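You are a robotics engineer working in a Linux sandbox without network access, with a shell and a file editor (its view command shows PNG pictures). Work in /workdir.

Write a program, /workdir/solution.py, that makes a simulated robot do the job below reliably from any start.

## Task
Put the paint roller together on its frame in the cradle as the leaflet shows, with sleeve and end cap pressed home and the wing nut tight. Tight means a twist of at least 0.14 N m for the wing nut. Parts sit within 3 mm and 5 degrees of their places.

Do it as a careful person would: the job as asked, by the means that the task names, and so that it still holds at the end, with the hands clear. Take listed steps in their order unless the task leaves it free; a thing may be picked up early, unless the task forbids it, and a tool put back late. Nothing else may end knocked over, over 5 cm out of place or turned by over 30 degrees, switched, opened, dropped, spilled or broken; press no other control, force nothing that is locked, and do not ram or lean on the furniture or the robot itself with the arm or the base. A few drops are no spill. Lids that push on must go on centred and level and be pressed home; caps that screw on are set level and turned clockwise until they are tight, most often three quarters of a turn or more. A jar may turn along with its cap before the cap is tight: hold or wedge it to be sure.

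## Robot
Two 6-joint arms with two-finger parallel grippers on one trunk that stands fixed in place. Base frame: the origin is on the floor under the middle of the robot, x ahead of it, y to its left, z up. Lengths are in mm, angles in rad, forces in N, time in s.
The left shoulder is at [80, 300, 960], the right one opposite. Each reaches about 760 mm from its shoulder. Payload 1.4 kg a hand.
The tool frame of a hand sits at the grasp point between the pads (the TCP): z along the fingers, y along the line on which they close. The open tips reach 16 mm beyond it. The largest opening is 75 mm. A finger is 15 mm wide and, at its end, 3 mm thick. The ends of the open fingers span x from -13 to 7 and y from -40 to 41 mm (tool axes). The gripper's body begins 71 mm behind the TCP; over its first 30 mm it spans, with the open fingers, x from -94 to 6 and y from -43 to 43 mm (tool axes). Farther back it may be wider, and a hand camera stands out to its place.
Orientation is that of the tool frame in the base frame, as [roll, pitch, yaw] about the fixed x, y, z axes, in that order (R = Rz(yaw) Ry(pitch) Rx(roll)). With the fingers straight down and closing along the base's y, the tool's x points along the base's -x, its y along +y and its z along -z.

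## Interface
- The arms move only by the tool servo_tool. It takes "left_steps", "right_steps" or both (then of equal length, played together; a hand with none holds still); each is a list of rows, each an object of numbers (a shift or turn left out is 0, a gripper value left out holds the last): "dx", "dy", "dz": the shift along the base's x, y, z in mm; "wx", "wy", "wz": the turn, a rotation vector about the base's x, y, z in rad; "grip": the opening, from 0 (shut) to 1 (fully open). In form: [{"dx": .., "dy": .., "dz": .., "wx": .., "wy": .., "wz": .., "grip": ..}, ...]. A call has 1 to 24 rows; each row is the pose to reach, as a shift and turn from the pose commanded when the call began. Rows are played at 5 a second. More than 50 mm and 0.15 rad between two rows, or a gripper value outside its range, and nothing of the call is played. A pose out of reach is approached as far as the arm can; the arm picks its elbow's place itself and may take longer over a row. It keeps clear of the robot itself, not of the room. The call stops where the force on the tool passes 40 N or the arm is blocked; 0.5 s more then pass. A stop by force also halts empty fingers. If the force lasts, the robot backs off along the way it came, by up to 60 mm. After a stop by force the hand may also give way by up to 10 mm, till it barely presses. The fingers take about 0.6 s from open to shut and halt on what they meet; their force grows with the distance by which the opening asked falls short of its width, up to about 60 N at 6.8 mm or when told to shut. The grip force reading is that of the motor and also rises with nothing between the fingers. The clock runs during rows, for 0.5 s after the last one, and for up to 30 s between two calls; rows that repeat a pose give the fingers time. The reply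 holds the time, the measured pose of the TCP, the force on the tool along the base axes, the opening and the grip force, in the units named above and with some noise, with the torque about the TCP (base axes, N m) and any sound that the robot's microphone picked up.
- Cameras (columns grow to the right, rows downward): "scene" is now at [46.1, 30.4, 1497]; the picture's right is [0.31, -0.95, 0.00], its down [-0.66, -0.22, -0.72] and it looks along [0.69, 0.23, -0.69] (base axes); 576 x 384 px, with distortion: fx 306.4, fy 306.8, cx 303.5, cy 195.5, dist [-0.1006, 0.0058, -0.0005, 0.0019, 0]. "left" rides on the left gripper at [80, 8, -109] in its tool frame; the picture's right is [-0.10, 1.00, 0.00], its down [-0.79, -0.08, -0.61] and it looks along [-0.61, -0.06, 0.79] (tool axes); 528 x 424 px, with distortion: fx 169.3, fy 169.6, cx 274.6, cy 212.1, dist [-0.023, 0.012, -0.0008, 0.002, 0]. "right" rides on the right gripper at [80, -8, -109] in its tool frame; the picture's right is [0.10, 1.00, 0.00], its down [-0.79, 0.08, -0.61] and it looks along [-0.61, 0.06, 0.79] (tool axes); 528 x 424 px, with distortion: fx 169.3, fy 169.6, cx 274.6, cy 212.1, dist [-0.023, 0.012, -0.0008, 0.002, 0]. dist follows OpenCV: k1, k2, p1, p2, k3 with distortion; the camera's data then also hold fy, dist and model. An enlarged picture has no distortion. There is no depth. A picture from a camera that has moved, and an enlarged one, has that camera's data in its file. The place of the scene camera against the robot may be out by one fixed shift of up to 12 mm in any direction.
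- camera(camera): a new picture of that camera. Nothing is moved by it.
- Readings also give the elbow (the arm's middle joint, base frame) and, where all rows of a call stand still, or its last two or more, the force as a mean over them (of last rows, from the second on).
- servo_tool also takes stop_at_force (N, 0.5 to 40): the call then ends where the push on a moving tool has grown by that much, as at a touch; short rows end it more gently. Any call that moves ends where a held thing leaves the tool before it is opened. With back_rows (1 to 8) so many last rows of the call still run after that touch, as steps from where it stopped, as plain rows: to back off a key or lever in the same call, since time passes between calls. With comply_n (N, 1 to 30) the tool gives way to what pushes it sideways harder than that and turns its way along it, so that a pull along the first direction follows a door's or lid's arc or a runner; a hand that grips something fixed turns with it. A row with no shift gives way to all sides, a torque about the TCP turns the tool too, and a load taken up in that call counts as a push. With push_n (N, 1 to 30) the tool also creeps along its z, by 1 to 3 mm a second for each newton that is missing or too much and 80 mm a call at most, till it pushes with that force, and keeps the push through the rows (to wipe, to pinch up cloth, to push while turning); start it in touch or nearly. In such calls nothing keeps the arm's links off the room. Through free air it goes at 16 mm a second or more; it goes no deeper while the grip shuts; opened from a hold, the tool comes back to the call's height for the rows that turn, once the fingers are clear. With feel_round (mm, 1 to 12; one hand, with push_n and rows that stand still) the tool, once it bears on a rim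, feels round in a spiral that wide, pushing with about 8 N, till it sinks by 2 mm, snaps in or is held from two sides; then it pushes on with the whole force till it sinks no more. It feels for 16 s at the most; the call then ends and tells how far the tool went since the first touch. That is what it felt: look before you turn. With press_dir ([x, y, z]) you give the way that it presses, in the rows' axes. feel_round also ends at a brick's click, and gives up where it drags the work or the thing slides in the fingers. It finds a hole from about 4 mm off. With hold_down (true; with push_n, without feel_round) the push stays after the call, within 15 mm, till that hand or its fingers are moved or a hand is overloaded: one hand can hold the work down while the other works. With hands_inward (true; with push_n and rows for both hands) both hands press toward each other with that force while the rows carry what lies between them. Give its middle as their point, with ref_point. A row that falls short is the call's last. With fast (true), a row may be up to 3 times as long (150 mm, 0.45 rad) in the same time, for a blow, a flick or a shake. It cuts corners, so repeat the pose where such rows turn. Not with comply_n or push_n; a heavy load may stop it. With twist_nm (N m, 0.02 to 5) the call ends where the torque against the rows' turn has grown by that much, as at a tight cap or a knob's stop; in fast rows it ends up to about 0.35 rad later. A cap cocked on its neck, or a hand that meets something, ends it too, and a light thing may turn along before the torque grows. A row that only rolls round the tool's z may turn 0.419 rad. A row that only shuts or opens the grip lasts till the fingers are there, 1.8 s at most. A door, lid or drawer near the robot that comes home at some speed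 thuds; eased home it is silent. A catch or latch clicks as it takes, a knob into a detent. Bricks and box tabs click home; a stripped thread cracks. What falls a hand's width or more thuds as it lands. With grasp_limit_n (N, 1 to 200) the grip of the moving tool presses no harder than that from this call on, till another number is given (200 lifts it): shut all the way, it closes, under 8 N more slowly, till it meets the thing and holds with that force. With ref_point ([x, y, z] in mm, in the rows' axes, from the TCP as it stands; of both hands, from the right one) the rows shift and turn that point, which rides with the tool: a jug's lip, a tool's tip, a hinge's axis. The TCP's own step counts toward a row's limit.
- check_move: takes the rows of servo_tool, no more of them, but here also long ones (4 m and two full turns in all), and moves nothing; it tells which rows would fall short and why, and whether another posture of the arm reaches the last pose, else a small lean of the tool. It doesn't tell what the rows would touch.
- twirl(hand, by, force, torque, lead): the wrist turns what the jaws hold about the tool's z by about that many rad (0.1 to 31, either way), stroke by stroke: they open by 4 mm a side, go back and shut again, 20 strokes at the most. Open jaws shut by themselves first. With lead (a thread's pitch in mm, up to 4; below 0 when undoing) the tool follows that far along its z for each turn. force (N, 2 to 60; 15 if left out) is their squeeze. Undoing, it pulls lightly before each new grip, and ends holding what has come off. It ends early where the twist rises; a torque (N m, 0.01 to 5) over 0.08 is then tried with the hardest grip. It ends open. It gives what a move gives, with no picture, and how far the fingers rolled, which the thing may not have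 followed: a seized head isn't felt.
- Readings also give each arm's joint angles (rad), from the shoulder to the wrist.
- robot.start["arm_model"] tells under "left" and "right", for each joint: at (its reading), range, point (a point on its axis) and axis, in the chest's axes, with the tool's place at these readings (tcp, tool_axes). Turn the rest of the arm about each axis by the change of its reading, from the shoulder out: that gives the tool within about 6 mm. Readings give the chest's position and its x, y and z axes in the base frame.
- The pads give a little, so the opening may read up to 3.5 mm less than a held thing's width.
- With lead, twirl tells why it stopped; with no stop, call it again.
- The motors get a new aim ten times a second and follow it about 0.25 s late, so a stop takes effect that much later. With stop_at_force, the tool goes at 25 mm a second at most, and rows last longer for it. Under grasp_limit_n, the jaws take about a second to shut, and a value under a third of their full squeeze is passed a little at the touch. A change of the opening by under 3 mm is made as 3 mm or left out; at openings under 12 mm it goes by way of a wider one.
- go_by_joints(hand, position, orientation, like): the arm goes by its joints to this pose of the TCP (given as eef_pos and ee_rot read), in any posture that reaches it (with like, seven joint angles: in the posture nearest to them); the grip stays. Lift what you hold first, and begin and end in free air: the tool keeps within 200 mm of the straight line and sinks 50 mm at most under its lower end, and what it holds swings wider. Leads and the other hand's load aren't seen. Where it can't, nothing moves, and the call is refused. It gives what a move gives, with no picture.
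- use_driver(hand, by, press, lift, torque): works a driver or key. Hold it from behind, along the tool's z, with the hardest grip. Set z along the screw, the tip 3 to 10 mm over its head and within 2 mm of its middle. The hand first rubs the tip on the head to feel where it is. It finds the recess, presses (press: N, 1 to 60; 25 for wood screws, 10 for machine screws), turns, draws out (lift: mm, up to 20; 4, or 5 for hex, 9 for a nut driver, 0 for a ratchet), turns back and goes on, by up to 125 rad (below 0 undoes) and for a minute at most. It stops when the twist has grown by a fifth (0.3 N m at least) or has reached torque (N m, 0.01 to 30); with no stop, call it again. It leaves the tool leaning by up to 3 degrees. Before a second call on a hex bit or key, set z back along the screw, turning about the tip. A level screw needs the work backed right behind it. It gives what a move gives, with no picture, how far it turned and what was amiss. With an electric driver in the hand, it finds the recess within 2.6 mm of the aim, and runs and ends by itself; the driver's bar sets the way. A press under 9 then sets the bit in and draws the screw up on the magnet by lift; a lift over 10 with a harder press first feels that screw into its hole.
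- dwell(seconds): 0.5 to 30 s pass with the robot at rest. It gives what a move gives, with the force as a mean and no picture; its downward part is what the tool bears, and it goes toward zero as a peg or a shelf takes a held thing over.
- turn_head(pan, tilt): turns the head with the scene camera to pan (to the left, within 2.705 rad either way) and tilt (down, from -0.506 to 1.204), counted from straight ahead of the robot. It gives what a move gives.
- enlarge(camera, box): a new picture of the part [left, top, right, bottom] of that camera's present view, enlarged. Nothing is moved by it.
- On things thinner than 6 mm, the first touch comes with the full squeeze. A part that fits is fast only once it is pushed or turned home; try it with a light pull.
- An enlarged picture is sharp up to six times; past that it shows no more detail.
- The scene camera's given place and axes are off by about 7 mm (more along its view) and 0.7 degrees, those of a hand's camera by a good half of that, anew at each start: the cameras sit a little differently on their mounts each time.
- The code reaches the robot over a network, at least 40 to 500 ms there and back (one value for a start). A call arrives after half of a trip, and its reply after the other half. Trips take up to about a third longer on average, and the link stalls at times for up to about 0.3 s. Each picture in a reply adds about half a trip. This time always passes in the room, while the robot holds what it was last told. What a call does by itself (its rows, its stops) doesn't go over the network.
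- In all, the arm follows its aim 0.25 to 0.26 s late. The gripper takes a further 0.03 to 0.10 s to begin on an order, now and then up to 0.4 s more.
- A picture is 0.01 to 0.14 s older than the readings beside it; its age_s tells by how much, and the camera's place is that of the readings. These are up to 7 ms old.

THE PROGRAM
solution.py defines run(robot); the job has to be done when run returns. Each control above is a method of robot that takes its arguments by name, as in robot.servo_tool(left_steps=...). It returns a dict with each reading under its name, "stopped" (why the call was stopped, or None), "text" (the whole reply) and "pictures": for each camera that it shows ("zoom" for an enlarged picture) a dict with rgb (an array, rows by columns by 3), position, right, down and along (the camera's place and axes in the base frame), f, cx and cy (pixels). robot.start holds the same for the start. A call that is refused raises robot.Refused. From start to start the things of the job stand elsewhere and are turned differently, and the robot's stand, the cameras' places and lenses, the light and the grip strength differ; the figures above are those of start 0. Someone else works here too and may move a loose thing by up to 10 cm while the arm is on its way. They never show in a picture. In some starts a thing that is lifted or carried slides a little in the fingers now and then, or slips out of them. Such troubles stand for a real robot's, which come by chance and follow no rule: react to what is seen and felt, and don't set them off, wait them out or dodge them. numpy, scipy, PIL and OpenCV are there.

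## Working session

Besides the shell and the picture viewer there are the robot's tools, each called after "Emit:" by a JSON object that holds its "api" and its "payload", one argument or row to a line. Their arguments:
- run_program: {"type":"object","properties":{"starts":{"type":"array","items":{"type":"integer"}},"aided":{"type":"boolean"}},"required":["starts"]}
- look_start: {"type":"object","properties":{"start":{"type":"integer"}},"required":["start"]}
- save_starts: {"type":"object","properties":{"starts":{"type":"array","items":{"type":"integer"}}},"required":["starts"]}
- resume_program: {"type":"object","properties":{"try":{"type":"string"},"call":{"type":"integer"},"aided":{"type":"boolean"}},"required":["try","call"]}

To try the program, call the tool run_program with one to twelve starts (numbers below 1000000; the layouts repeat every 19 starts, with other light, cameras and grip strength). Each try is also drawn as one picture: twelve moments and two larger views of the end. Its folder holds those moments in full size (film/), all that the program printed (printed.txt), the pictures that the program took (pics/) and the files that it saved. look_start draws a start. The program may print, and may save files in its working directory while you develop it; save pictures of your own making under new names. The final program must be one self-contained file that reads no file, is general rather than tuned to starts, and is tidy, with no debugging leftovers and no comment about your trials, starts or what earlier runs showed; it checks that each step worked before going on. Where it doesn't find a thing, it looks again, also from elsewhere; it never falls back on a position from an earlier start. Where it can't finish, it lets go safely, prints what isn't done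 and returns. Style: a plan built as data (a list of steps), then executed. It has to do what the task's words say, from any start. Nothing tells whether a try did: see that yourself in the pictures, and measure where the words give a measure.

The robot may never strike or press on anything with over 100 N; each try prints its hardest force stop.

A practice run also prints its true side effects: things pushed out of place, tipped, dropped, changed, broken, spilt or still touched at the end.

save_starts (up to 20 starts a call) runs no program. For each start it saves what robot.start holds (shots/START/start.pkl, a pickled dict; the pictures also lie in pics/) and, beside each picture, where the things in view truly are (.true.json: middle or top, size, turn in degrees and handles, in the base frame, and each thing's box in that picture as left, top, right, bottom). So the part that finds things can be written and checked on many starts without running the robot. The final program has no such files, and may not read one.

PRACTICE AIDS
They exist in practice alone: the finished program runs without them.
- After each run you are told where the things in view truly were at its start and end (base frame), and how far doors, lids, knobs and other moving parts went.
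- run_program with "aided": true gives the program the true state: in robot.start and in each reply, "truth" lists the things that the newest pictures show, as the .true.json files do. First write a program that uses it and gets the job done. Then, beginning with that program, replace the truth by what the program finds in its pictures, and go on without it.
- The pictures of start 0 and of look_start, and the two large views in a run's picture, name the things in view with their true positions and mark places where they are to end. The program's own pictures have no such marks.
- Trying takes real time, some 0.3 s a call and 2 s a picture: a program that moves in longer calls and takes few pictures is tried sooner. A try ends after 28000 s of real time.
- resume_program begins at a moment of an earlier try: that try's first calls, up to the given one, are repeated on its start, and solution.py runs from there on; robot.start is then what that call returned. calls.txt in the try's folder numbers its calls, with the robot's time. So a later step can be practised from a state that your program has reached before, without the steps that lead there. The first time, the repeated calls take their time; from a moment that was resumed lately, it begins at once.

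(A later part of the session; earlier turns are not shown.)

```bash
cd /workdir; cat src/p4* src/p5*
```

```text
# ----------------------------------------------------------------------------------------- arms

class Trouble(Exception):
    """A step didn't go as it should."""


class Stopped(Trouble):
    """An arm met resistance and didn't follow its aim."""


def hinge(axis, angles, shift=(0, 0, 0)):
    """The poses of a shift followed by turns about the x, y or z axis (0, 1 or 2)."""
    T = np.tile(pose(shift), np.shape(angles) + (1, 1))
    i, j = (axis + 1) % 3, (axis + 2) % 3
    T[..., i, i] = T[..., j, j] = np.cos(angles)
    T[..., j, i], T[..., i, j] = np.sin(angles), -np.sin(angles)
    return T


class Arm:
    """An arm's kinematics and its moves, which allow for the friction of the soft joints.

    The joint angles q are the shoulder's yaw, three pitches from upright, and the wrist's yaw and roll.
    """

    USED = [0, 1, 3, 4, 5, 6]
    AXES = [2, 1, 1, 1, 0, 2]
    FRICTION = np.array([6, 14.5, 14.5, 16, 13, 10.5]) * 1e-3    # the lead of the aim at which a joint slips
    DROOP = np.array([0, 2.5, 2.5, 2, 0, 0]) * 1e-3              # less of it going down, and more going up
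    STIFFNESS = np.array([80, 80, 80, 10, 10, 10]) * 1e3         # N mm per rad of lead
    SHUNNED = np.array([0, 0, 0.15, 0, 0, 0])                    # a nearly straight elbow can't be jogged well
    KICK, GAIN = 1.5, np.array([1.5, 0.9, 1.3, 1.8, 1.8, 1.8])   # a jog's multiples of the friction and of its step
    OPENING = 75.0

    def __init__(self, robot, hand):
        self.robot, self.hand = robot, hand
        model = robot.start["arm_model"][hand]
        chest = pose(robot.start["chest position"], np.array(robot.start["chest axes"]).T)
        points = apply(chest, model["point"])[self.USED]
        axes = unit(np.array(model["axis"])[self.USED] @ chest[:3, :3].T)
        tool = chest @ pose(model["tcp"], rot(rotvec(np.array(model["tool_axes"]).T)))
        wrist = points[5] + axes[5] * ((points[4] - points[5]) @ axes[5])
        self.base = np.r_[points[0, :2], points[1, 2]]
        self.lengths = np.linalg.norm(np.diff([self.base, *points[1:4], wrist], axis=0), axis=1)
        self.tail = -apply(inv(tool), wrist)
        q = self.solve(tool)
        self.sign = np.sign([link[:3, i] @ axis for link, i, axis in zip(self.links(q), self.AXES, axes)])
        self.zero = q - self.sign * np.array(model["at"])[self.USED]
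        self.low, self.high = np.sort(self.zero + self.sign * np.array(model["range"])[self.USED].T, axis=0)
        self.low[2] = max(self.low[2], 0.2)
        self.kicks = np.full((2, 6), self.KICK)
        self.q, self.travel, self.heard = q, np.zeros(6), ""
        self.read(robot.start)
        self.aim, self.astray = self.q, True

    def links(self, q):
        """The poses of the six links and of the tool."""
        shifts = [self.base, X * self.lengths[0], *np.outer(self.lengths[1:], Z), 0 * Z]
        frames = [np.eye(4)]
        for i, (axis, shift) in enumerate(zip(self.AXES, shifts)):
            frames.append(frames[-1] @ hinge(axis, q[..., i], shift))
        return frames[1:] + [frames[-1] @ pose(self.tail)]

    def tool(self, q):
        return self.links(q)[-1]

    def solve(self, T):
        """The joint angles for tool poses; NaN where they are beyond the arm's length."""
        offside, upper, fore, short = self.lengths
        wrist = T[..., :3, 3] - T[..., :3, :3] @ self.tail - self.base
        yaw = np.arctan2(wrist[..., 1], wrist[..., 0])
        M = hinge(2, -yaw) @ T
        pitch = np.arctan2(M[..., 0, 2], M[..., 2, 2]) % (2 * np.pi)
        out = np.hypot(wrist[..., 0], wrist[..., 1]) - offside - short * np.sin(pitch)
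        up = wrist[..., 2] - short * np.cos(pitch)
        bend = (out ** 2 + up ** 2 - upper ** 2 - fore ** 2) / (2 * upper * fore)
        elbow = np.arccos(np.where(np.abs(bend) < 1, bend, np.nan))
        shoulder = np.arctan2(out, up) - np.arctan2(fore * np.sin(elbow), upper + fore * np.cos(elbow))
        return np.stack([yaw, shoulder, elbow, pitch - shoulder - elbow,
                         -np.arcsin(np.clip(M[..., 1, 2], -1, 1)), np.arctan2(M[..., 1, 0], M[..., 1, 1])], -1)

    def leeway(self, q):
        """How far the joints are from their nearest limit; negative out of reach."""
        return np.nan_to_num(np.minimum(q - self.low - self.SHUNNED, self.high - q).min(-1), nan=-1)

    def allows(self, q):
        """Whether the joints can take these angles, or very nearly."""
        return np.all((q > self.low - 0.03) & (q < self.high + 0.03), axis=-1)

    def jacobian(self, q, point):
        """The shift of a point of the tool and the tool's turn for each joint, in base axes."""
        *links, tool = self.links(q)
        axes = np.array([link[:3, i] for link, i in zip(links, self.AXES)])
        levers = apply(tool, point) - np.array([link[:3, 3] for link in links])
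        return np.vstack([np.cross(axes, levers).T, axes.T])

    def miss(self, q, goal, point):
        """The shift of a point of the tool, and the tool's turn, that lead from joint angles q to a pose."""
        T = self.tool(q)
        return np.r_[apply(goal, point) - apply(T, point), rotvec(goal[:3, :3] @ T[:3, :3].T)]

    def arrive(self, tool, q, spread):
        """Takes note of the joint angles that best agree with a pose of the tool and with angles of some spread."""
        noise = np.array([0.1] * 3 + [0.0004] * 3)
        J = self.jacobian(q, 0 * Z) / noise[:, None]
        q = q + np.linalg.solve(J.T @ J + np.eye(6) / spread ** 2, J.T @ (self.miss(q, tool, 0 * Z) / noise))
        self.q, self.travel = q, self.travel + np.maximum(np.abs(q - self.q) - 0.0005, 0)

    def read(self, reply):
        axes = Rotation.from_euler("xyz", reply[self.hand + "_ee_rot"]).as_matrix()
        self.readings = np.array(reply[self.hand + "_joint angles"])
        self.arrive(pose(reply[self.hand + "_eef_pos"], axes), self.zero + self.sign * self.readings[self.USED], 0.0005)
        self.width, self.squeeze = reply[self.hand + "_width"], reply[self.hand + "_finger_force"]
        self.twist = reply[self.hand + "_ft_torque"][2]
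        self.heard += str(reply.get("heard") or "")

    def synchronise(self):
        """Commands the present pose outright, for when the aim isn't known exactly, as after a stop."""
        T = self.tool(self.q)
        with contextlib.suppress(self.robot.Refused):
            reply = self.robot.go_by_joints(hand=self.hand, position=T[:3, 3].tolist(), like=self.readings.tolist(),
                                            orientation=Rotation.from_matrix(T[:3, :3]).as_euler("xyz").tolist())
            self.aim, self.astray = self.q, False
            self.read(reply)

    def apart(self, a, b):
        """How far apart the tool's poses at two sets of joint angles are, in units of the longest row."""
        A, B = self.tool(a), self.tool(b)
        turned = np.arccos(np.clip(((A[..., :3, :3] * B[..., :3, :3]).sum((-1, -2)) - 1) / 2, -1, 1))
        return np.maximum(np.linalg.norm(A[..., :3, 3] - B[..., :3, 3], axis=-1) / 50, turned / 0.15)

    def friction(self, q):
        """The joints' friction in a posture.  The shoulder's grows with its load."""
        return self.FRICTION * (1 + np.eye(6)[1] * np.sin(q[1]))

    def play(self, aims, width=None, **options):
        """Sends aims for the joints as rows, with the fingers' opening."""
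        if self.astray:
            self.synchronise()
        aims = np.vstack([self.aim, np.clip(aims, self.low + 0.02, self.high - 0.02)])
        strides = self.apart(aims[:-1], aims[1:]) / (3 if options.get("fast") else 1)
        aims = np.vstack([np.linspace(a, b, 2 + int(1.1 * n))[1:] for a, b, n in zip(aims, aims[1:], strides)])
        grip = {} if width is None else {"grip": float(np.clip(width / self.OPENING, 0, 1))}
        for first in range(0, len(aims), 24):
            start, rows = self.tool(self.aim), []
            for self.aim in aims[first:first + 24]:
                T = self.tool(self.aim)
                step = np.r_[T[:3, 3] - start[:3, 3], rotvec(T[:3, :3] @ start[:3, :3].T)]
                rows.append(dict(zip(("dx", "dy", "dz", "wx", "wy", "wz"), step.tolist()), **grip))
            reply = self.robot.servo_tool(**{self.hand + "_steps": rows}, **options)
            self.read(reply)
            amiss = [line for line in reply["text"].splitlines() if "out of reach" in line or "leant on" in line]
            if reply["stopped"] or amiss:
                self.aim, self.astray = self.q, True
                raise Stopped(reply["stopped"] or amiss[0])

    def follow(self, path, pace=0.7, width=None, rest=1):
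        """Moves along a path of joint angles, the aims leading by the friction.  Pace 1 is the fastest."""
        if not self.allows(np.array(path)).all():
            raise Trouble(f"a place is out of the {self.hand} arm's reach")
        path = np.vstack([self.q, path])
        path = np.vstack([path[:1]] + [np.linspace(a, b, 5)[1:] for a, b in zip(path, path[1:])])
        along = np.r_[0, np.cumsum(self.apart(path[:-1], path[1:]) + 1e-9)]
        rows = int(np.ceil(1.25 * along[-1] / pace)) + 1
        speeds = np.minimum(np.minimum(np.arange(rows) + 1, rows - np.arange(rows) - 0.5), 2.5)
        marks = np.r_[0, np.cumsum(speeds)] / speeds.sum() * along[-1]
        aims = np.stack([np.interp(marks, along, joint) for joint in path.T], 1)
        steps, lead = np.diff(aims, axis=0), np.zeros(6)
        for aim, step in zip(aims[1:], steps):
            lead = np.clip(lead + 3 * step / self.friction(aim), -0.9, 0.9)
            aim += lead * self.friction(aim) - np.abs(lead) * self.DROOP
        self.kicks += (self.KICK - self.kicks) * min(along[-1] / 6, 1) / 2
        self.play(np.vstack([aims[1:], aims[[-1] * rest]]), width)

    def fingers(self, width, rows=2, **options):
        self.play([self.q] * rows, width, **options)

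    def grip(self, squeeze):
        """Shuts the fingers till they hold with a force, or move no more."""
        for _ in range(5):
            before = self.width
            self.fingers(0, rows=6, grasp_limit_n=squeeze)
            if self.squeeze > 0.7 * squeeze or before - self.width < 1:
                break

    def push(self, force, point):
        """A short, firm push with a point of the tool, each joint led by its share of the force."""
        start = self.q
        lead = force @ self.jacobian(start, point)[:3] / self.STIFFNESS
        lead += np.clip(10 * lead / self.friction(start), -0.7, 0.7) * self.friction(start)
        with contextlib.suppress(Stopped):
            self.play(start + np.outer([0.5, 1, 1, 1, 0.5, 0], lead), fast=True)

    def jog(self, step):
        """Moves the stuck joints by a few mrad with a short kick, and learns how hard a kick each needs."""
        start, friction, way = self.q, self.friction(self.q), np.sign(step)
        used = (step > 0).astype(int), range(6)
        kick = way * self.kicks[used] * friction - np.abs(way) * self.DROOP + self.GAIN * step
        self.play(start + [kick, step / 2, step / 2])
        short = way * (step - (self.q - start)) / friction
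        stuck = (step != 0) & (np.abs(self.q - start) < 0.0004)
        self.kicks[used] = np.clip(self.kicks[used] + np.clip(0.7 * short, -0.15, 0.2) + 0.1 * stuck, 0.8, 2.6)

    def settle(self, goal, point, tolerance, tries):
        """Jogs a point of the tool and its turn toward a pose, within six tolerances.  Tells whether it had to."""
        coarseness = np.array([2, 1.5, 1.5, 1.25, 0.5, 0.75]) * 1e-3
        for tried in range(tries):
            miss, J = self.miss(self.q, goal, point) / tolerance, self.jacobian(self.q, point) / tolerance[:, None]
            weights, options = np.linalg.norm(J, axis=0), []
            for used in map(np.array, itertools.product((0, 1), repeat=6)):
                step = np.linalg.solve((J * used).T @ (J * used) + np.diag(0.25 * weights) ** 2, (J * used).T @ miss)
                step /= max(1, norm((J @ step * tolerance)[:3]) / 6, np.abs(step).max() / 0.04)
                scatter = weights * used * (coarseness + 0.25 * np.abs(step))
                options.append((norm(miss) ** 2 - norm(np.r_[miss - J @ step, scatter]) ** 2, tuple(step)))
            gain, step = max(options)
            if gain < (0.5 if tried else 1):
                return tried > 0
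            self.jog(np.array(step))
        return True


# ---------------------------------------------------------------------------------------- world

class World:
    """What is known of the things, cameras and arms: poses in a tree, with one covariance of all errors.

    An arm stands a little off its place.  Its joints have lasting offsets, sag under their load,
    and have a play that changes whenever they move.  `tops` holds, for a part whose ends look alike
    but aren't, which way its top end points; `tried` holds the grasps used in the present step.
    """

    NAMES = [hand + what for hand in HANDS for what in (" base", " offset", " sag", " play", "", " camera")]
    NAMES += ["scene camera", *SOLIDS, "stack"]
    OFFSET = np.array([25, 25, 30, 50, 35, 40]) * 1e-3
    SAG = np.array([0, 5, 7, 15, 15, 0]) * 1e-3
    PLAY = np.array([3.5, 1, 1, 1.5, 2, 2.5]) * 1e-3
    WANDER = 0.002

    def __init__(self, robot):
        self.robot, self.arms = robot, {hand: Arm(robot, hand) for hand in HANDS}
        self.blocks = {name: slice(6 * i, 6 * i + 6) for i, name in enumerate(self.NAMES)}
        self.cov = np.zeros((6 * len(self.NAMES),) * 2)
        self.values, self.parents, self.mounts, self.grasps, self.tops, self.table = {}, {}, {}, {}, {}, None
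        self.tried, self.doubts = [], []
        self.lenses = {camera: Picture(camera, data) for camera, data in robot.start["pictures"].items()}
        for hand, arm in self.arms.items():
            self.mounts[hand] = inv(arm.tool(arm.q)) @ self.lenses[hand].reported
            self.put(hand + " base", None, np.eye(4), [15] * 3 + [0.015] * 3, arm.base)
            self.put(hand, hand + " base", np.eye(4), [1.5] * 3 + [0.005] * 3)
            self.put(hand + " camera", hand, self.mounts[hand], [4] * 3 + [0.007] * 3)
            for what, spread in ((" offset", self.OFFSET), (" sag", self.SAG), (" play", self.PLAY)):
                self.values[hand + what] = np.zeros(6)
                self.loosen(hand + what, spread)
            # For all that, the fingertips are read to within some millimetres.
            J = self.between(None, hand)[1][:3]
            self.cov -= self.cov @ J.T @ np.linalg.solve(J @ self.cov @ J.T + 10 ** 2 * np.eye(3), J @ self.cov)

    def loosen(self, name, spread, axes=np.eye(4)):
        """Adds uncertainty, with the six spreads given along axes in the thing's own frame."""
        noise = adjoint(axes) * spread
        self.cov[self.blocks[name], self.blocks[name]] += noise @ noise.T

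    def forget(self, name):
        for child in self.children(name):
            self.forget(child)
        self.cov[self.blocks[name]] = self.cov[:, self.blocks[name]] = 0
        self.values.pop(name, None)
        self.parents.pop(name, None)

    def put(self, name, parent, T, spread, about=(0, 0, 0)):
        """Sets a thing at pose T in its parent's frame, with spreads along the parent's axes about a point."""
        self.forget(name)
        self.values[name], self.parents[name] = T, parent
        self.loosen(name, spread, pose(about, T[:3, :3].T))

    @contextlib.contextmanager
    def supposing(self):
        """Undoes whatever is put meanwhile."""
        before = self.cov.copy(), dict(self.values), dict(self.parents)
        try:
            yield
        finally:
            self.cov, self.values, self.parents = before

    def children(self, parent):
        return [name for name in PARTS if name in self.parents and self.parents[name] == parent]

    def error(self, hand, q):
        """The true joint angles less those read, and the levers on which the joints sag."""
        levers = self.arms[hand].jacobian(q, -100 * Z)[2] / 150
        return self.values[hand + " offset"] + self.values[hand + " play"] + self.values[hand + " sag"] * levers, levers

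    def chain(self, name):
        """A thing's pose in the base frame, and its twist there for each of the errors."""
        if name is None:
            return np.eye(4), np.zeros((6, len(self.cov)))
        T, J = self.chain(self.parents[name])
        if name in HANDS:
            arm = self.arms[name]
            error, levers = self.error(name, arm.q)
            tool = arm.tool(arm.q + error)
            screws = adjoint(T) @ arm.jacobian(arm.q + error, inv(tool)[:3, 3])
            J[:, self.blocks[name + " offset"]] = J[:, self.blocks[name + " play"]] = screws
            J[:, self.blocks[name + " sag"]] = screws * levers
            T = T @ tool
        T = T @ self.values[name]
        J[:, self.blocks[name]] = adjoint(T)
        return T, J

    def joints(self, hand, T):
        """The joint readings at which the tool is truly at poses T (near one another, for the sag)."""
        q = self.arms[hand].solve(inv(self.values[hand + " base"]) @ T @ inv(self.values[hand]))
        rows = np.vstack([self.arms[hand].q, q.reshape(-1, 6)])
        return q - self.error(hand, rows[np.isfinite(rows).all(1)][-1])[0]

    def heard(self, sound):
        """Whether a sound was picked up since the last hush."""
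        return any(sound in arm.heard for arm in self.arms.values())

    def hush(self):
        for arm in self.arms.values():
            arm.heard = ""

    def place(self, name):
        return self.chain(name)[0]

    def between(self, viewer, name):
        """A thing's pose in another's frame, and its nudge for each of the errors."""
        (A, JA), (B, JB) = self.chain(viewer), self.chain(name)
        return inv(A) @ B, adjoint(inv(B)) @ (JB - JA)

    def age(self):
        """Lets the joints' errors change with how far the joints have moved."""
        for hand, arm in self.arms.items():
            keep, block = np.exp(-arm.travel / 0.005), self.blocks[hand + " play"]
            self.values[hand + " play"] *= keep
            self.cov[block] *= keep[:, None]
            self.cov[:, block] *= keep
            self.loosen(hand + " play", self.PLAY * np.sqrt(1 - keep ** 2))
            self.loosen(hand + " offset", self.WANDER * np.sqrt(np.full(6, arm.travel.max())))
            arm.travel = np.zeros(6)

    def learn(self, viewer, name, seen, information, pull):
        """The filter's update, iterated, for a thing seen at a pose in the viewer's frame."""
        before, change = dict(self.values), np.zeros(len(self.cov))
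        for _ in range(3):
            T, J = self.between(viewer, name)
            gain = self.cov @ J.T @ np.linalg.inv(np.eye(6) + information @ J @ self.cov @ J.T)
            change = gain @ (pull + information @ (J @ change - offset(seen, T)))
            for key, value in before.items():
                step = change[self.blocks[key]]
                self.values[key] = value @ nudge(step) if value.ndim == 2 else value + step
        self.cov -= gain @ information @ J @ self.cov
        self.cov = (self.cov + self.cov.T) / 2

    def turn_head(self, pan, tilt):
        self.robot.turn_head(pan=pan, tilt=tilt)
        picture = self.shoot("scene")
        self.put("scene camera", None, picture.reported, [10] * 3 + [0.012] * 3)
        return picture

    def shoot(self, camera, points=None, margin=12):
        """A new picture: the camera's whole view, or enlarged round some points."""
        if points is None:
            data = self.robot.camera(camera=camera)["pictures"][camera]
        else:
            lens = self.lenses[camera]
            pixels = lens.project(apply(inv(self.place(camera + " camera")), points))
            low, high = pixels.min(0) - margin, pixels.max(0) + margin
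            half = np.clip(np.max((high - low) / lens.size), 1 / 6, 0.8) * lens.size / 2
            middle = np.clip((low + high) / 2, half, lens.size - half)
            corners = np.r_[middle - half, middle + half].round().astype(int).tolist()
            data = self.robot.enlarge(camera=camera, box=corners)["pictures"]["zoom"]
        picture = Picture(camera, data)
        if camera in HANDS:
            arm = self.arms[camera]
            arm.arrive(picture.reported @ inv(self.mounts[camera]), arm.q, 0.001)
        self.age()
        return picture

    def seated(self):
        """The round parts that are at their places on the axle."""
        return [name for name in self.children("axle")
                if abs(self.values[name][2, 3] - PARTS[name].seat) < 2 and not PARTS[name].winged]

    def solid(self, name):
        if name == "stack":
            return assembly(*self.seated())
        return gripper(round(self.arms[name].width, 1)) if name in HANDS else SOLIDS[name]

    def limbs(self, hand, q):
        """The solids of an arm with their true poses at joint readings q, the fingers last."""
        arm = self.arms[hand]
        links = [self.values[hand + " base"] @ link for link in arm.links(q + self.error(hand, arm.q)[0])]
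        links[-1] = links[-1] @ self.values[hand]
        return [(solid, links[i]) for i, solid in LIMBS.items()] + [(self.solid(hand), links[-1])]

    def screens(self, camera, name=None):
        """The solids that may hide a thing from a camera, each with its pose there and a margin."""
        own = ["axle", *self.seated()] if name == "stack" else [name]
        found = [(SOLIDS[other], self.place(other), 0.7) for other in SOLIDS if other in self.values and other not in own]
        for hand, arm in self.arms.items():
            *limbs, (fingers, T) = self.limbs(hand, arm.q)
            found += [(BLIND, T, 0)] + [(*limb, 0) for limb in limbs if hand != camera]
            found += [(fingers, T, 0.5 if hand == camera else 2)] * (hand != name)
        back = inv(self.place(camera + " camera"))
        return [(solid, back @ T, margin) for solid, T, margin in found]

    def match(self, picture, name, guesses):
        """The best fit of a thing in a picture, from among guesses of its place as put() takes them."""
        others, trials = self.screens(picture.camera, name), []
        for guess in guesses:
            if guess:
                self.put(name, *guess)
            T, J = self.between(picture.camera + " camera", name)
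            cov, outline = J @ self.cov @ J.T, Outline(picture, self.solid(name), T, others, most=100)
            if len(outline) >= 15:
                trials += [(score, first, guess, T, cov) for score, first in outline.search(cov)]
        best = None
        for _, first, guess, T, cov in sorted(trials, key=lambda trial: -trial[0])[:3 + len(guesses) // 8]:
            fit = Fit(picture, self.solid(name), T, cov, others, first)
            fit.name, fit.guess = name, guess
            best = fit if best is None or fit.merit > best.merit else best
        return best

    def accept(self, fit):
        if fit.guess:
            self.put(fit.name, *fit.guess)
        self.learn(fit.outline.picture.camera + " camera", fit.name, fit.outline.T, fit.information, fit.pull)

    def see(self, picture, name, guesses=(None,), least=0.45):
        """Fits a thing in a picture and learns from it.  Tells whether it is there; None if it can't be in view."""
        with self.supposing():
            fit = self.match(picture, name, guesses)
        if fit is None or fit.merit == -np.inf:
            return None
        if fit.merit >= least:
            self.accept(fit)
        return bool(fit.merit >= least)

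    def look(self, camera, name, **options):
        """Takes an enlarged picture of a thing and fits it there."""
        return self.see(self.shoot(camera, apply(self.place(name), self.solid(name).corners)), name, **options)
```

```bash
cd /workdir; cat src/p6* src/p7*
```

```text
# --------------------------------------------------------------------------------------- survey

ON_TABLE = [0.3, 0.003, 0.003]      # spreads of the height and the lean of a thing that rests on the table


def blobs(mask, weights=1):
    """The pixels of each patch of a mask, the stoutest first."""
    labels = cv2.connectedComponents(mask.astype(np.uint8))[1]
    depth = weights * cv2.distanceTransform(mask.astype(np.uint8), cv2.DIST_L2, 3)
    bulk = np.bincount(labels.ravel(), depth.ravel() ** 3) / np.bincount(labels.ravel()) ** 0.5
    return [np.argwhere(labels == i)[:, ::-1] for i in 1 + np.argsort(-bulk[1:])[:10]]


def opened(mask, size=5):
    """A mask without its thin streaks and with its cracks filled."""
    disc = cv2.getStructuringElement(cv2.MORPH_ELLIPSE, (size, size))
    return cv2.morphologyEx(cv2.morphologyEx(mask.astype(np.uint8), cv2.MORPH_OPEN, disc), cv2.MORPH_CLOSE, disc)


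def cast(world, picture, pixels, height):
    """Where the rays through some pixels meet a level plane."""
    K = np.array([[picture.f[0], 0, picture.c[0]], [0, picture.f[1], picture.c[1]], Z])
    flat = cv2.undistortPoints(np.array(pixels, float).reshape(-1, 1, 2), K, picture.dist)[:, 0]
    T = world.place(picture.camera + " camera")
    rays = np.c_[flat, np.ones(len(flat))] @ T[:3, :3].T
    return T[:3, 3] + rays * (height - T[2, 3]) / np.minimum(rays[:, 2:], -0.05)


def shadow(picture, T, pieces, margin=0):
    """The mask of the pixels that convex pieces at pose T (camera axes) cover."""
    mask = np.zeros(picture.size[::-1], np.uint8)
    for piece in pieces:
        points = apply(T, piece)
        if points[:, 2].max() > 0:
            hull = cv2.convexHull(picture.project(points).round().astype(np.int32))
            cv2.fillConvexPoly(mask, hull, 1)
    return cv2.dilate(mask, np.ones((2 * margin + 1,) * 2, np.uint8)) > 0


def find_cradle(world, picture):
    """Fits the cradle, which the frame's red handle gives away, and the axle."""
    red, green, blue = picture.smooth.transpose(2, 0, 1)
    middle = HANDLE.mean(0)
    for blob in blobs(red > 1.9 * np.maximum(green, blue) + 10)[:4]:
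        points = cast(world, picture, blob, TABLE + middle[2])
        centre = points.mean(0)
        along = np.linalg.eigh(np.cov(points[:, :2].T) + np.eye(2))[1][:, 1]
        places = [pose(centre, rot(Z * np.arctan2(-way * along[0], way * along[1]))) @ pose(-middle) for way in (1, -1)]
        guesses = [(None, T, [12, 12, 0, 0, 0, 0.08], middle) for T in places]
        zoom = world.shoot("scene", np.vstack([apply(T, SOLIDS["cradle"].corners) for T in places]))
        if world.see(zoom, "cradle", guesses):
            world.put("axle", "cradle", np.eye(4), [0.5, 0.5, 0.2, 0.008, 0.008, 0], Z * COLLAR)
            zoom = world.shoot("scene", apply(world.place("axle"), np.vstack([SOLIDS["cradle"].corners, Z * AXLE_TOP])))
            return world.see(zoom, "cradle") and world.see(zoom, "axle")
    return False


def tint(colours):
    logs = np.log(colours + 8)
    return logs - logs.mean(-1, keepdims=True)


def find_table(world, picture):
    """The table's extent, from the patch that is as blue as the top round the cradle."""
    ring = apply(world.place("cradle"), lathe((130, 0), (170, 0)) - Y * 80)
    pixels = picture.project(apply(inv(world.place("scene camera")), ring))
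    top = np.percentile(tint(picture.colours(pixels[None])) @ (Z - X), 75)
    points = cast(world, picture, blobs(opened(tint(picture.smooth) @ (Z - X) > top - 0.12))[0], TABLE)
    world.table = np.percentile(points[:, :2], [0.1, 99.9], axis=0)


def find_leaflet(world, picture):
    """Fits the leaflet's board, which stands somewhere behind the cradle."""
    xs = np.arange(world.place("cradle")[0, 3] + 60, world.table[1, 0] - 100, 50)
    ys = np.arange(world.table[0, 1] + 210, world.table[1, 1] - 190, 50)
    return world.see(picture, "leaflet", [(None, pose((x, y, TABLE)), [22, 22, 0, 0, 0.01, 0.12]) for x in xs for y in ys])


def oddities(world, picture, dismissed):
    """The patches of a picture that are on the table and aren't its top or anything known."""
    back = inv(world.place(picture.camera + " camera"))
    top = box(*(world.table + [[8], [-8]]).T, [TABLE])
    free = shadow(picture, back, [np.linspace(top[:2], top[2:], 9).reshape(-1, 3)])
    for solid, T, _ in world.screens(picture.camera):
        free &= ~shadow(picture, T, solid.pieces, 2 if solid in SOLIDS.values() else 10)
    if not free.any():
        return []
    plain = np.where(free[..., None], picture.rgb, np.median(picture.rgb[free], axis=0)).astype(np.uint8)
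    ground = cv2.medianBlur(plain, 61).astype(np.float32)
    lighter = np.log((picture.smooth.sum(2) + 24) / (ground.sum(2) + 24))
    tinted = np.linalg.norm(tint(picture.smooth) - tint(ground), axis=2)
    odd = tinted + 0.4 * np.maximum(lighter, -lighter - 0.3) > 0.13
    chipped = (tinted > 0.24) & (tinted < 0.6) & (lighter > 0)      # where the top's paint is off
    for points in dismissed:
        free &= ~shadow(picture, back, [points], 2)
    return blobs(opened(odd & free), 1 - 0.7 * chipped)


def resting(name, where, spread):
    """Guesses of how a part rests on the table, with its middle on the ray that where(height) follows."""
    part, guesses = PARTS[name], []
    for T, period in part.rests():
        middle = apply(T, Z * part.height / 2)
        spot = where(TABLE + middle[2]) - middle
        for yaw in np.arange(0, period, np.pi / 8) if period else [0]:
            guesses.append((None, pose(spot, rot(Z * yaw)) @ T, [spread, spread, *ON_TABLE, 0.15 * (period > 0)],
                            Z * part.height / 2))
    return guesses


def identify(world, picture, blob, names):
    """Takes a close look at a patch, and keeps the one of these parts that fits it best."""
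    def where(height):
        return cast(world, picture, blob.mean(0), height)[0]

    points = cast(world, picture, blob, TABLE)
    size = norm(np.ptp(points, axis=0))
    zoom = world.shoot(picture.camera, where(TABLE + 15) + box(*[(-45, 45)] * 2, [0]))
    fits = []
    for name in names:
        if size < 3.5 * norm(np.ptp(SOLIDS[name].corners, axis=0)):
            fit = world.match(zoom, name, resting(name, where, 4 + 0.06 * size))
            world.forget(name)
            if fit is not None and fit.merit > 0.6 - 0.12 * PARTS[name].winged and fit.colour() in PARTS[name].colours:
                fits.append(fit)
    fits = [fit for fit in fits if zoom.contains(zoom.project(apply(fit.outline.T, SOLIDS[fit.name].corners))).all()]
    if fits:
        world.accept(max(fits, key=lambda fit: fit.merit))
    return bool(fits)


def find_parts(world, picture, names, patience=10):
    """Searches a picture of the table for those of these parts whose place isn't known."""
    dismissed = []
    while len(dismissed) < patience and (missing := [name for name in names if name not in world.values]):
        patches = oddities(world, picture, dismissed)
        if not patches:
            break
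        if not identify(world, picture, patches[0], missing):
            dismissed.append(cast(world, picture, patches[0], TABLE))


# ------------------------------------------------------------------------------------- planning

HOVER = 60.0                                    # the straight way down to a grasp and up from it
SPAN = PARTS[NUT].holds[0].opening              # of the fingers while they swing round the wing nut
TIP = np.array([6.3, 0, 16])                    # between the fingertips' corners, lowest when the tool leans
TRUNK = Solid(box((-150, 130), (-380, 380), (0, 900)), spacing=500)


def other(hand):
    return HANDS[1 - HANDS.index(hand)]


def home(arm):
    """Joint angles that keep an arm out of the scene camera's view of the table."""
    return arm.solve(pose((230, 1.07 * arm.base[1], 1010), lean(0, 20 * DEG)))


def lifted(T, heights):
    """Pose T raised by each of some heights."""
    return np.array([pose(Z * height) @ T for height in heights])


def clearance(world, hand, qs, width=None, ignore=()):
    """For each row of joint readings, how far the arm and what it holds are from everything else.

    The fingertips may come 5 mm nearer to the table, and the roughly known limbs keep a margin.  The table's
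    left and far edges count as walls, and its right edge as the start of higher furniture with tall things at the back.
    """
    (front, right), (back, left) = world.table
    *limbs, (fingers, tool) = world.limbs(hand, np.array(qs))
    body = [(fingers if width is None else gripper(width), tool, 8, 0), (*limbs[-1], 15, 3)]
    body += [(SOLIDS[name], tool @ world.values[name], 12, 0) for name in world.children(hand) if name not in ignore]
    body += [(*limb, 30, 9) for limb in limbs[:-1]]
    clouds = [solid.dots(spacing) @ T[:, :3, :3].transpose(0, 2, 1) + T[:, None, :3, 3] for solid, T, spacing, _ in body]
    margins = np.repeat([margin for *_, margin in body], [cloud.shape[1] for cloud in clouds])
    points = np.concatenate(clouds, axis=1)
    x, y, z = np.moveaxis(points, -1, 0)
    gaps = np.min([z - TABLE + 5 * (np.arange(z.shape[1]) < clouds[0].shape[1]), left - y, back - x,
                   np.maximum(np.maximum(y - right, front - 30 - x), z - TABLE - 180),
                   np.maximum(y - right, front + 280 - x)], axis=0)
    things = [(SOLIDS[name], world.place(name)) for name in SOLIDS
              if name in world.values and name not in ignore and world.parents[name] != hand]
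    things += [] if other(hand) in ignore else world.limbs(other(hand), world.arms[other(hand)].q)
    for solid, T in things + [(TRUNK, np.eye(4))]:
        corners = apply(T, solid.corners)
        (x0, y0, z0), (x1, y1, z1) = corners.min(0) - 60, corners.max(0) + 60
        near = (x > x0) & (x < x1) & (y > y0) & (y < y1) & (z > z0) & (z < z1)
        gaps[near] = np.minimum(gaps[near], solid.gap(apply(inv(T), points[near])))
    return np.minimum((gaps - margins).min(1), 48)


def route(world, hand, goal, width=None):
    """Joint readings that lead clear of everything to a goal: the shortest way through a net of postures."""
    arm, rng = world.arms[hand], np.random.default_rng(0)
    ends, width = np.array([arm.q, goal]), round(max(arm.width, width or 0), 1)
    slack = clearance(world, hand, ends, width) - 2

    def roomy(qs):
        """Whether postures have the room that is due so far from the ends."""
        due = np.minimum((slack + 8 * np.maximum(arm.apart(qs[:, None], ends) - 0.6, 0)).min(1), 25)
        return clearance(world, hand, qs, width) >= due

    def clear(a, b):
        qs = np.linspace(a, b, 4 + int(3 * arm.apart(a, b) + 10 * np.abs(a - b).max()))
        return all(roomy(qs[first::4]).all() for first in (2, 0, 1, 3))

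    if slack[1] < -3:
        raise Trouble(f"there is no room for the {hand} arm")
    if clear(*ends):
        return ends[1:]
    exits = [pose(Z * up) @ T @ pose(-Z * back) for T in arm.tool(ends)
             for up in (0, 30, 70, 130) for back in (0, 30, 80, 140) if up or back]
    between = ends[0] + rng.uniform(0, 1, (250, 1)) * (ends[1] - ends[0]) + rng.normal(0, 0.35, (250, 6))
    nodes = np.vstack([arm.solve(np.array(exits)), between, home(arm)])
    nodes = nodes[arm.leeway(nodes) > -0.02]
    nodes = np.vstack([ends, nodes[roomy(nodes)]])
    costs = arm.apart(nodes[:, None], nodes) + 3 * np.abs(nodes[:, None] - nodes).sum(2)
    costs, passable = 3 + costs ** 1.2, functools.cache(lambda i, j: clear(nodes[i], nodes[j]))
    for _ in range(1200):
        onward, path = dijkstra(costs, indices=1, return_predecessors=True)[1], [0]
        if onward[0] < 0:
            break
        while path[-1] != 1:
            path.append(onward[path[-1]])
        barred = next((leg for leg in zip(path, path[1:]) if not passable(*leg)), None)
        if barred is None:
            return nodes[path[1:]]
        costs[barred] = costs[barred[::-1]] = np.inf
    raise Trouble(f"there is no clear way for the {hand} arm")


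@dataclass(frozen=True)
class Grasp:
    """A way to hold a part: the hand, the hold, and the fingers' tilt about the line on which they close."""

    hand: str
    hold: Hold
    tilt: float

    def tool(self):
        """The tool's pose in the part's frame."""
        hold = self.hold
        pads = pose(hold.point, rot(X * hold.roll) @ lean(0, self.tilt))
        return pads @ pose((0.45 * hold.depth - 2.85, 0, hold.depth - 16))

    @property
    def before(self):
        """The tool's pose in the part's frame, before the fingers come in along its axis."""
        return pose(Z * self.hold.entry) @ self.tool

    def resembles(self, grasp):
        return (self.hand, self.hold) == (grasp.hand, grasp.hold) and abs(self.tilt - grasp.tilt) < 10 * DEG


@functools.cache
def grasps_at(name, hand, hold):
    """The grasps at a hold, but for those in which the closing fingers would meet the part elsewhere."""
    options, fingers = [Grasp(hand, hold, tilt) for tilt in hold.tilts], gripper(hold.width).dots(4)
    return [grasp for grasp in options if not hold.plain or SOLIDS[name].gap(apply(grasp.tool, fingers)).min() > -1]


def end_for_end(name, T):
    """Poses of a part with its ends exchanged."""
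    return T @ pose(Z * PARTS[name].height) @ FLIP


def alike(world, name, T):
    """The poses in which a part is the same as at pose T, for all that is known."""
    spun = T @ hinge(2, np.arange(0, 360, 180 if PARTS[name].winged else 10) * DEG)
    return np.concatenate([spun, end_for_end(name, spun)]) if PARTS[name].reversible and name not in world.tops else spun


def reaches(world, name, T=None):
    """For each grasp that gets at a part, where it is or at pose T: its merit, and the part's pose to take it at."""
    if T is None:
        T = world.place(name)
        T = end_for_end(name, T) if T[:3, 2] @ world.tops.get(name, T[:3, 2]) < 0 else T
    found, places = {}, alike(world, name, T)
    for (hand, arm), (rank, hold) in itertools.product(world.arms.items(), enumerate(PARTS[name].holds)):
        options = grasps_at(name, hand, hold)
        dislikes = np.array([0.04 * sum(map(grasp.resembles, world.tried)) for grasp in options])
        dislikes += 0.2 * (not hold.plain) + 0.02 * rank
        tools = places[:, None] @ np.array([grasp.tool for grasp in options])
        outside = places[:, None] @ np.array([grasp.before for grasp in options])
        qs = np.array([world.joints(hand, tools)]
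                      + [world.joints(hand, pose(Z * height) @ outside) for height in HOVER * np.array([0.1, 0.3, 0.65, 1])])
        leeway = np.minimum(arm.leeway(qs).min(0), arm.leeway(world.joints(hand, pose(Z * HOVER) @ tools)))
        floor = np.vstack([PALM.corners, gripper(hold.opening).corners + Z * -3])
        leeway[(tools[..., 2, :3] @ floor.T).min(-1) + tools[..., 2, 3] < TABLE + 2] = -1
        i, j = np.nonzero(leeway > 0.04)
        for first in range(0, len(i), 200):
            a, b = i[first:first + 200], j[first:first + 200]
            gaps = np.full(len(a), np.inf)
            for q in qs:
                if len(a):
                    gaps = np.minimum(gaps, clearance(world, hand, q[a, b], hold.opening, (name, other(hand))))
                    a, b, gaps = a[gaps > 0], b[gaps > 0], gaps[gaps > 0]
            merits = np.minimum(leeway[a, b], 0.2) + np.interp(gaps, (0, 3, 14), (-0.1, 0.075, 0.35)) - dislikes[b]
            merits -= 0.03 * np.abs(qs[0, a, b, 4:]).sum(1) + 0.3 * np.abs(tools[a, b, 2, 1]) * (not hold.side)
            for place, k, merit in zip(places[a], b, merits):
                if merit > found.get(options[k], (-np.inf,))[0]:
                    found[options[k]] = merit, place
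    return found


def ease(world, name):
    """The merit of the best grasp on a part where it is."""
    return max([merit for merit, _ in reaches(world, name).values()], default=-1)


def in_the_way(world, name):
    """The neighbour without which a hand could get at a part."""
    for neighbour in world.children(None):
        if neighbour != name and norm(world.between(name, neighbour)[0][:3, 3]) < 250:
            with world.supposing():
                world.forget(neighbour)
                if ease(world, name) > 0:
                    return neighbour
    world.forget(name)
    raise Trouble(f"no hand can get at the {name}")


def mounting(world, name, grasp, onto="axle"):
    """How a grasp puts a part on the axle or in the sleeve: the merit, the heading, and the lowest height it gets to."""
    if not grasp.hold.plain or not 20 * DEG < grasp.tilt < 120 * DEG:
        return -np.inf, None, None
    part, arm = PARTS[name], world.arms[grasp.hand]
    top = SOLIDS[onto].corners[:, 2].max()
    seat = part.seat if onto == "axle" else top - 6
    headings = np.arange(-180, 180, 5) * DEG
    heights = np.r_[seat + np.array([0, 3, 7, 12, 18, 26, 36]), top, top + 30]
    qs = world.joints(grasp.hand, world.place(onto) @ hinge(2, headings)[:, None] @ lifted(grasp.tool, heights))
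    leeway = arm.leeway(qs).min(1)
    merits = np.interp(leeway, (-0.15, 0.05, 0.2), (-0.75, 0.05, 0.2)) - 0.1 * np.abs(qs[:, -1, 4:]).sum(1)
    best = -np.inf, None, None
    for i in sorted(np.flatnonzero(arm.allows(qs).all(1)), key=lambda i: -merits[i])[:9:2]:
        gaps = np.minimum.accumulate(clearance(world, grasp.hand, qs[i, ::-1], part.width + 14, (name, *HANDS)))[::-1]
        if gaps[6] > 0:
            low = heights[np.argmax(gaps >= min(gaps[6], 2.5))]
            merit = merits[i] - 0.004 * (low - seat) - 0.03 * part.holds.index(grasp.hold) - 0.1 * max(2.5 - gaps[6], 0)
            best = (merit, headings[i], low) if merit > best[0] else best
    return best


def poking(world, point, width, ignore):
    """The hand and the tool's pose that set the fingertips' lower corners on a point as steeply as may be."""
    options = list(itertools.product(np.arange(-90, 91, 5) * DEG, np.arange(20, 81, 2.5) * DEG))
    tools = np.array([pose(point, lean(*option)) @ pose(-TIP) for option in options])
    found = []
    for hand, arm in world.arms.items():
        qs = world.joints(hand, tools)
        leeway = np.minimum(arm.leeway(qs), arm.leeway(world.joints(hand, pose(Z * 45) @ tools)))
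        costs = np.array(options)[:, 1] + np.abs(qs[:, 4:]).sum(1) - 2 * np.minimum(leeway, 0.2)
        for i in sorted(np.flatnonzero(leeway > 0.06), key=lambda i: costs[i])[:20]:
            if clearance(world, hand, qs[[i]], width, (*ignore, *HANDS))[0] > 4:
                found.append((costs[i], hand, tools[i]))
    if not found:
        raise Trouble("no hand can get at the top of the axle")
    return min(found, key=lambda option: option[0])[1:]


def spanner(world, heading, tilt):
    """The tool's pose with the fingers on either side of the wing nut."""
    return world.place("axle") @ pose(Z * (world.values[NUT][2, 3] + 14), lean(heading, tilt)) @ pose(-4 * Z)


def swivel(world):
    """The hand and the tilt with which the fingers can swing widest round the wing nut, and the headings' range."""
    headings, found = np.arange(-130, 131, 5) * DEG, []
    for hand, tilt in itertools.product(HANDS, np.array([60, 70, 80, 90]) * DEG):
        qs = world.joints(hand, np.array([spanner(world, heading, tilt) for heading in headings]))
        free = np.flatnonzero(world.arms[hand].leeway(qs) > 0.1)
        if len(free):
            free = free[clearance(world, hand, qs[free], SPAN, ("axle", *PARTS, *HANDS)) > 15]
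        for span in np.split(headings[free], np.flatnonzero(np.diff(free) > 1) + 1):
            if len(span) > 20:
                spare = max(np.ptp(span) - 130 * DEG, 0) / 2
                found.append((np.ptp(span) - 2 * spare - 0.2 * tilt, hand, tilt, span[0] + spare, span[-1] - spare))
    if not found:
        raise Trouble(f"no hand has room to turn the {NUT}")
    return max(found)[1:]


def free_spots(world, name):
    """A few open places on the table before the cradle."""
    (front, right), (_, left) = world.table
    axle = world.place("axle")[:3, 3]
    spots = box(np.arange(front + 70, axle[0] - 80, 30), np.arange(right + 150, left - 150, 30), [TABLE + 10])
    gaps = np.min([SOLIDS[thing].gap(apply(inv(world.place(thing)), spots))
                   for thing in SOLIDS if thing in world.values and thing != name], axis=0)
    merits, found = np.minimum(gaps, 120) - 0.1 * np.abs(spots[:, 1]) - 0.3 * np.abs(spots[:, 0] - 460), []
    while len(found) < 4 and merits.max() > -100:
        found.append(spots[np.argmax(merits)] - 10 * Z)
        merits[np.linalg.norm(spots - found[-1], axis=1) < 110] = -np.inf
    return found


def stagings(world, name):
    """Open places to set a part down, upright or lying, the best first: for each, what reaches() gives."""
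    part = PARTS[name]
    (upright, half), (lying, period) = part.rests()[:2]
    rests = [(upright, yaw) for yaw in np.arange(0, half + 0.01, 30 * DEG)]
    rests += [(lying, yaw) for yaw in np.arange(0, 2 * np.pi if name in world.tops else period, 30 * DEG)]
    for spot, (rest, yaw) in itertools.product(free_spots(world, name), rests):
        puts, rolls = reaches(world, name, pose(spot, rot(Z * yaw)) @ rest), rest is lying and not part.winged
        yield {grasp: (merit - 0.15 * rolls, place) for grasp, (merit, place) in puts.items()
               if not grasp.hold.side or place[2, 2] > 0.9}


def choose(world, name, fitness=None, aside=False):
    """The best grasp on a part for a use, which is mounting it unless a fitness of grasps is given.

    Gives the grasp, the part's pose to take it at, and a pose to set it down at if it goes aside or needs a new hold.
    """
    takes = reaches(world, name)
    fitness = functools.cache(fitness or (lambda grasp: mounting(world, name, grasp)[0]))
    plans = [] if aside else [(merit + fitness(grasp), grasp, None) for grasp, (merit, _) in takes.items()]
    enough = min(0.45, max([merit for merit, _ in takes.values()], default=-np.inf) + 0.1)
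    places = stagings(world, name)
    while max([plan[0] for plan in plans], default=-np.inf) < enough and (puts := next(places, None)) is not None:
        if puts.keys() & takes.keys():
            onward = max(merit + fitness(grasp) for grasp, (merit, _) in puts.items())
        for grasp in puts.keys() & takes.keys():
            merit = min(puts[grasp][0], takes[grasp][0]) + 0.15
            plans.append((min(merit, onward) - 0.05 if onward > -np.inf else merit - 1, grasp, puts[grasp][1]))
    merit, grasp, stage = max(plans, key=lambda plan: plan[0], default=(-np.inf, None, None))
    if merit == -np.inf:
        raise Trouble(f"no hand can get at the {name}")
    return grasp, takes[grasp][1], stage


def vantages(world, hand, point, across=None):
    """Joint readings from which a hand's camera has a free view of a point: across a direction, else from above."""
    arm, eye = world.arms[hand], world.values[hand + " camera"][:3, 3]
    options = list(itertools.product(np.arange(-120, 121, 15) * DEG, np.arange(15, 76, 15) * DEG, (230, 300, 380)))
    sights = np.array([lean(heading, np.pi / 2 - dip)[:, 2] for heading, dip, _ in options])
    axes = np.array([lean(heading, 78 * DEG - dip) for heading, dip, _ in options])
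    eyes = point - sights * np.array(options)[:, 2:]
    qs = world.joints(hand, np.array([pose(p - R @ eye, R) for p, R in zip(eyes, axes)]))
    _, dips, distances = np.array(options).T
    merits = dips if across is None else -0.3 * dips - 1.5 * (sights @ across) ** 2
    merits = merits - distances / 600 - 0.1 * np.abs(qs[:, 4:]).sum(1)
    order = [i for i in np.argsort(-merits) if arm.leeway(qs[i]) > 0.08]
    screens = [(solid, inv(T)) for solid, T in world.limbs(other(hand), world.arms[other(hand)].q)[:-1]]
    screens += [(SOLIDS[name], inv(world.place(name))) for name in ("cradle", "leaflet") if name in world.values]
    return [qs[i] for i, gap in zip(order, clearance(world, hand, qs[order])) if gap > 38
            and not any(solid.hides(apply(T, eyes[i]), apply(T, [point]), 8 * (solid in LIMBS.values()))[0]
                        for solid, T in screens)]
```

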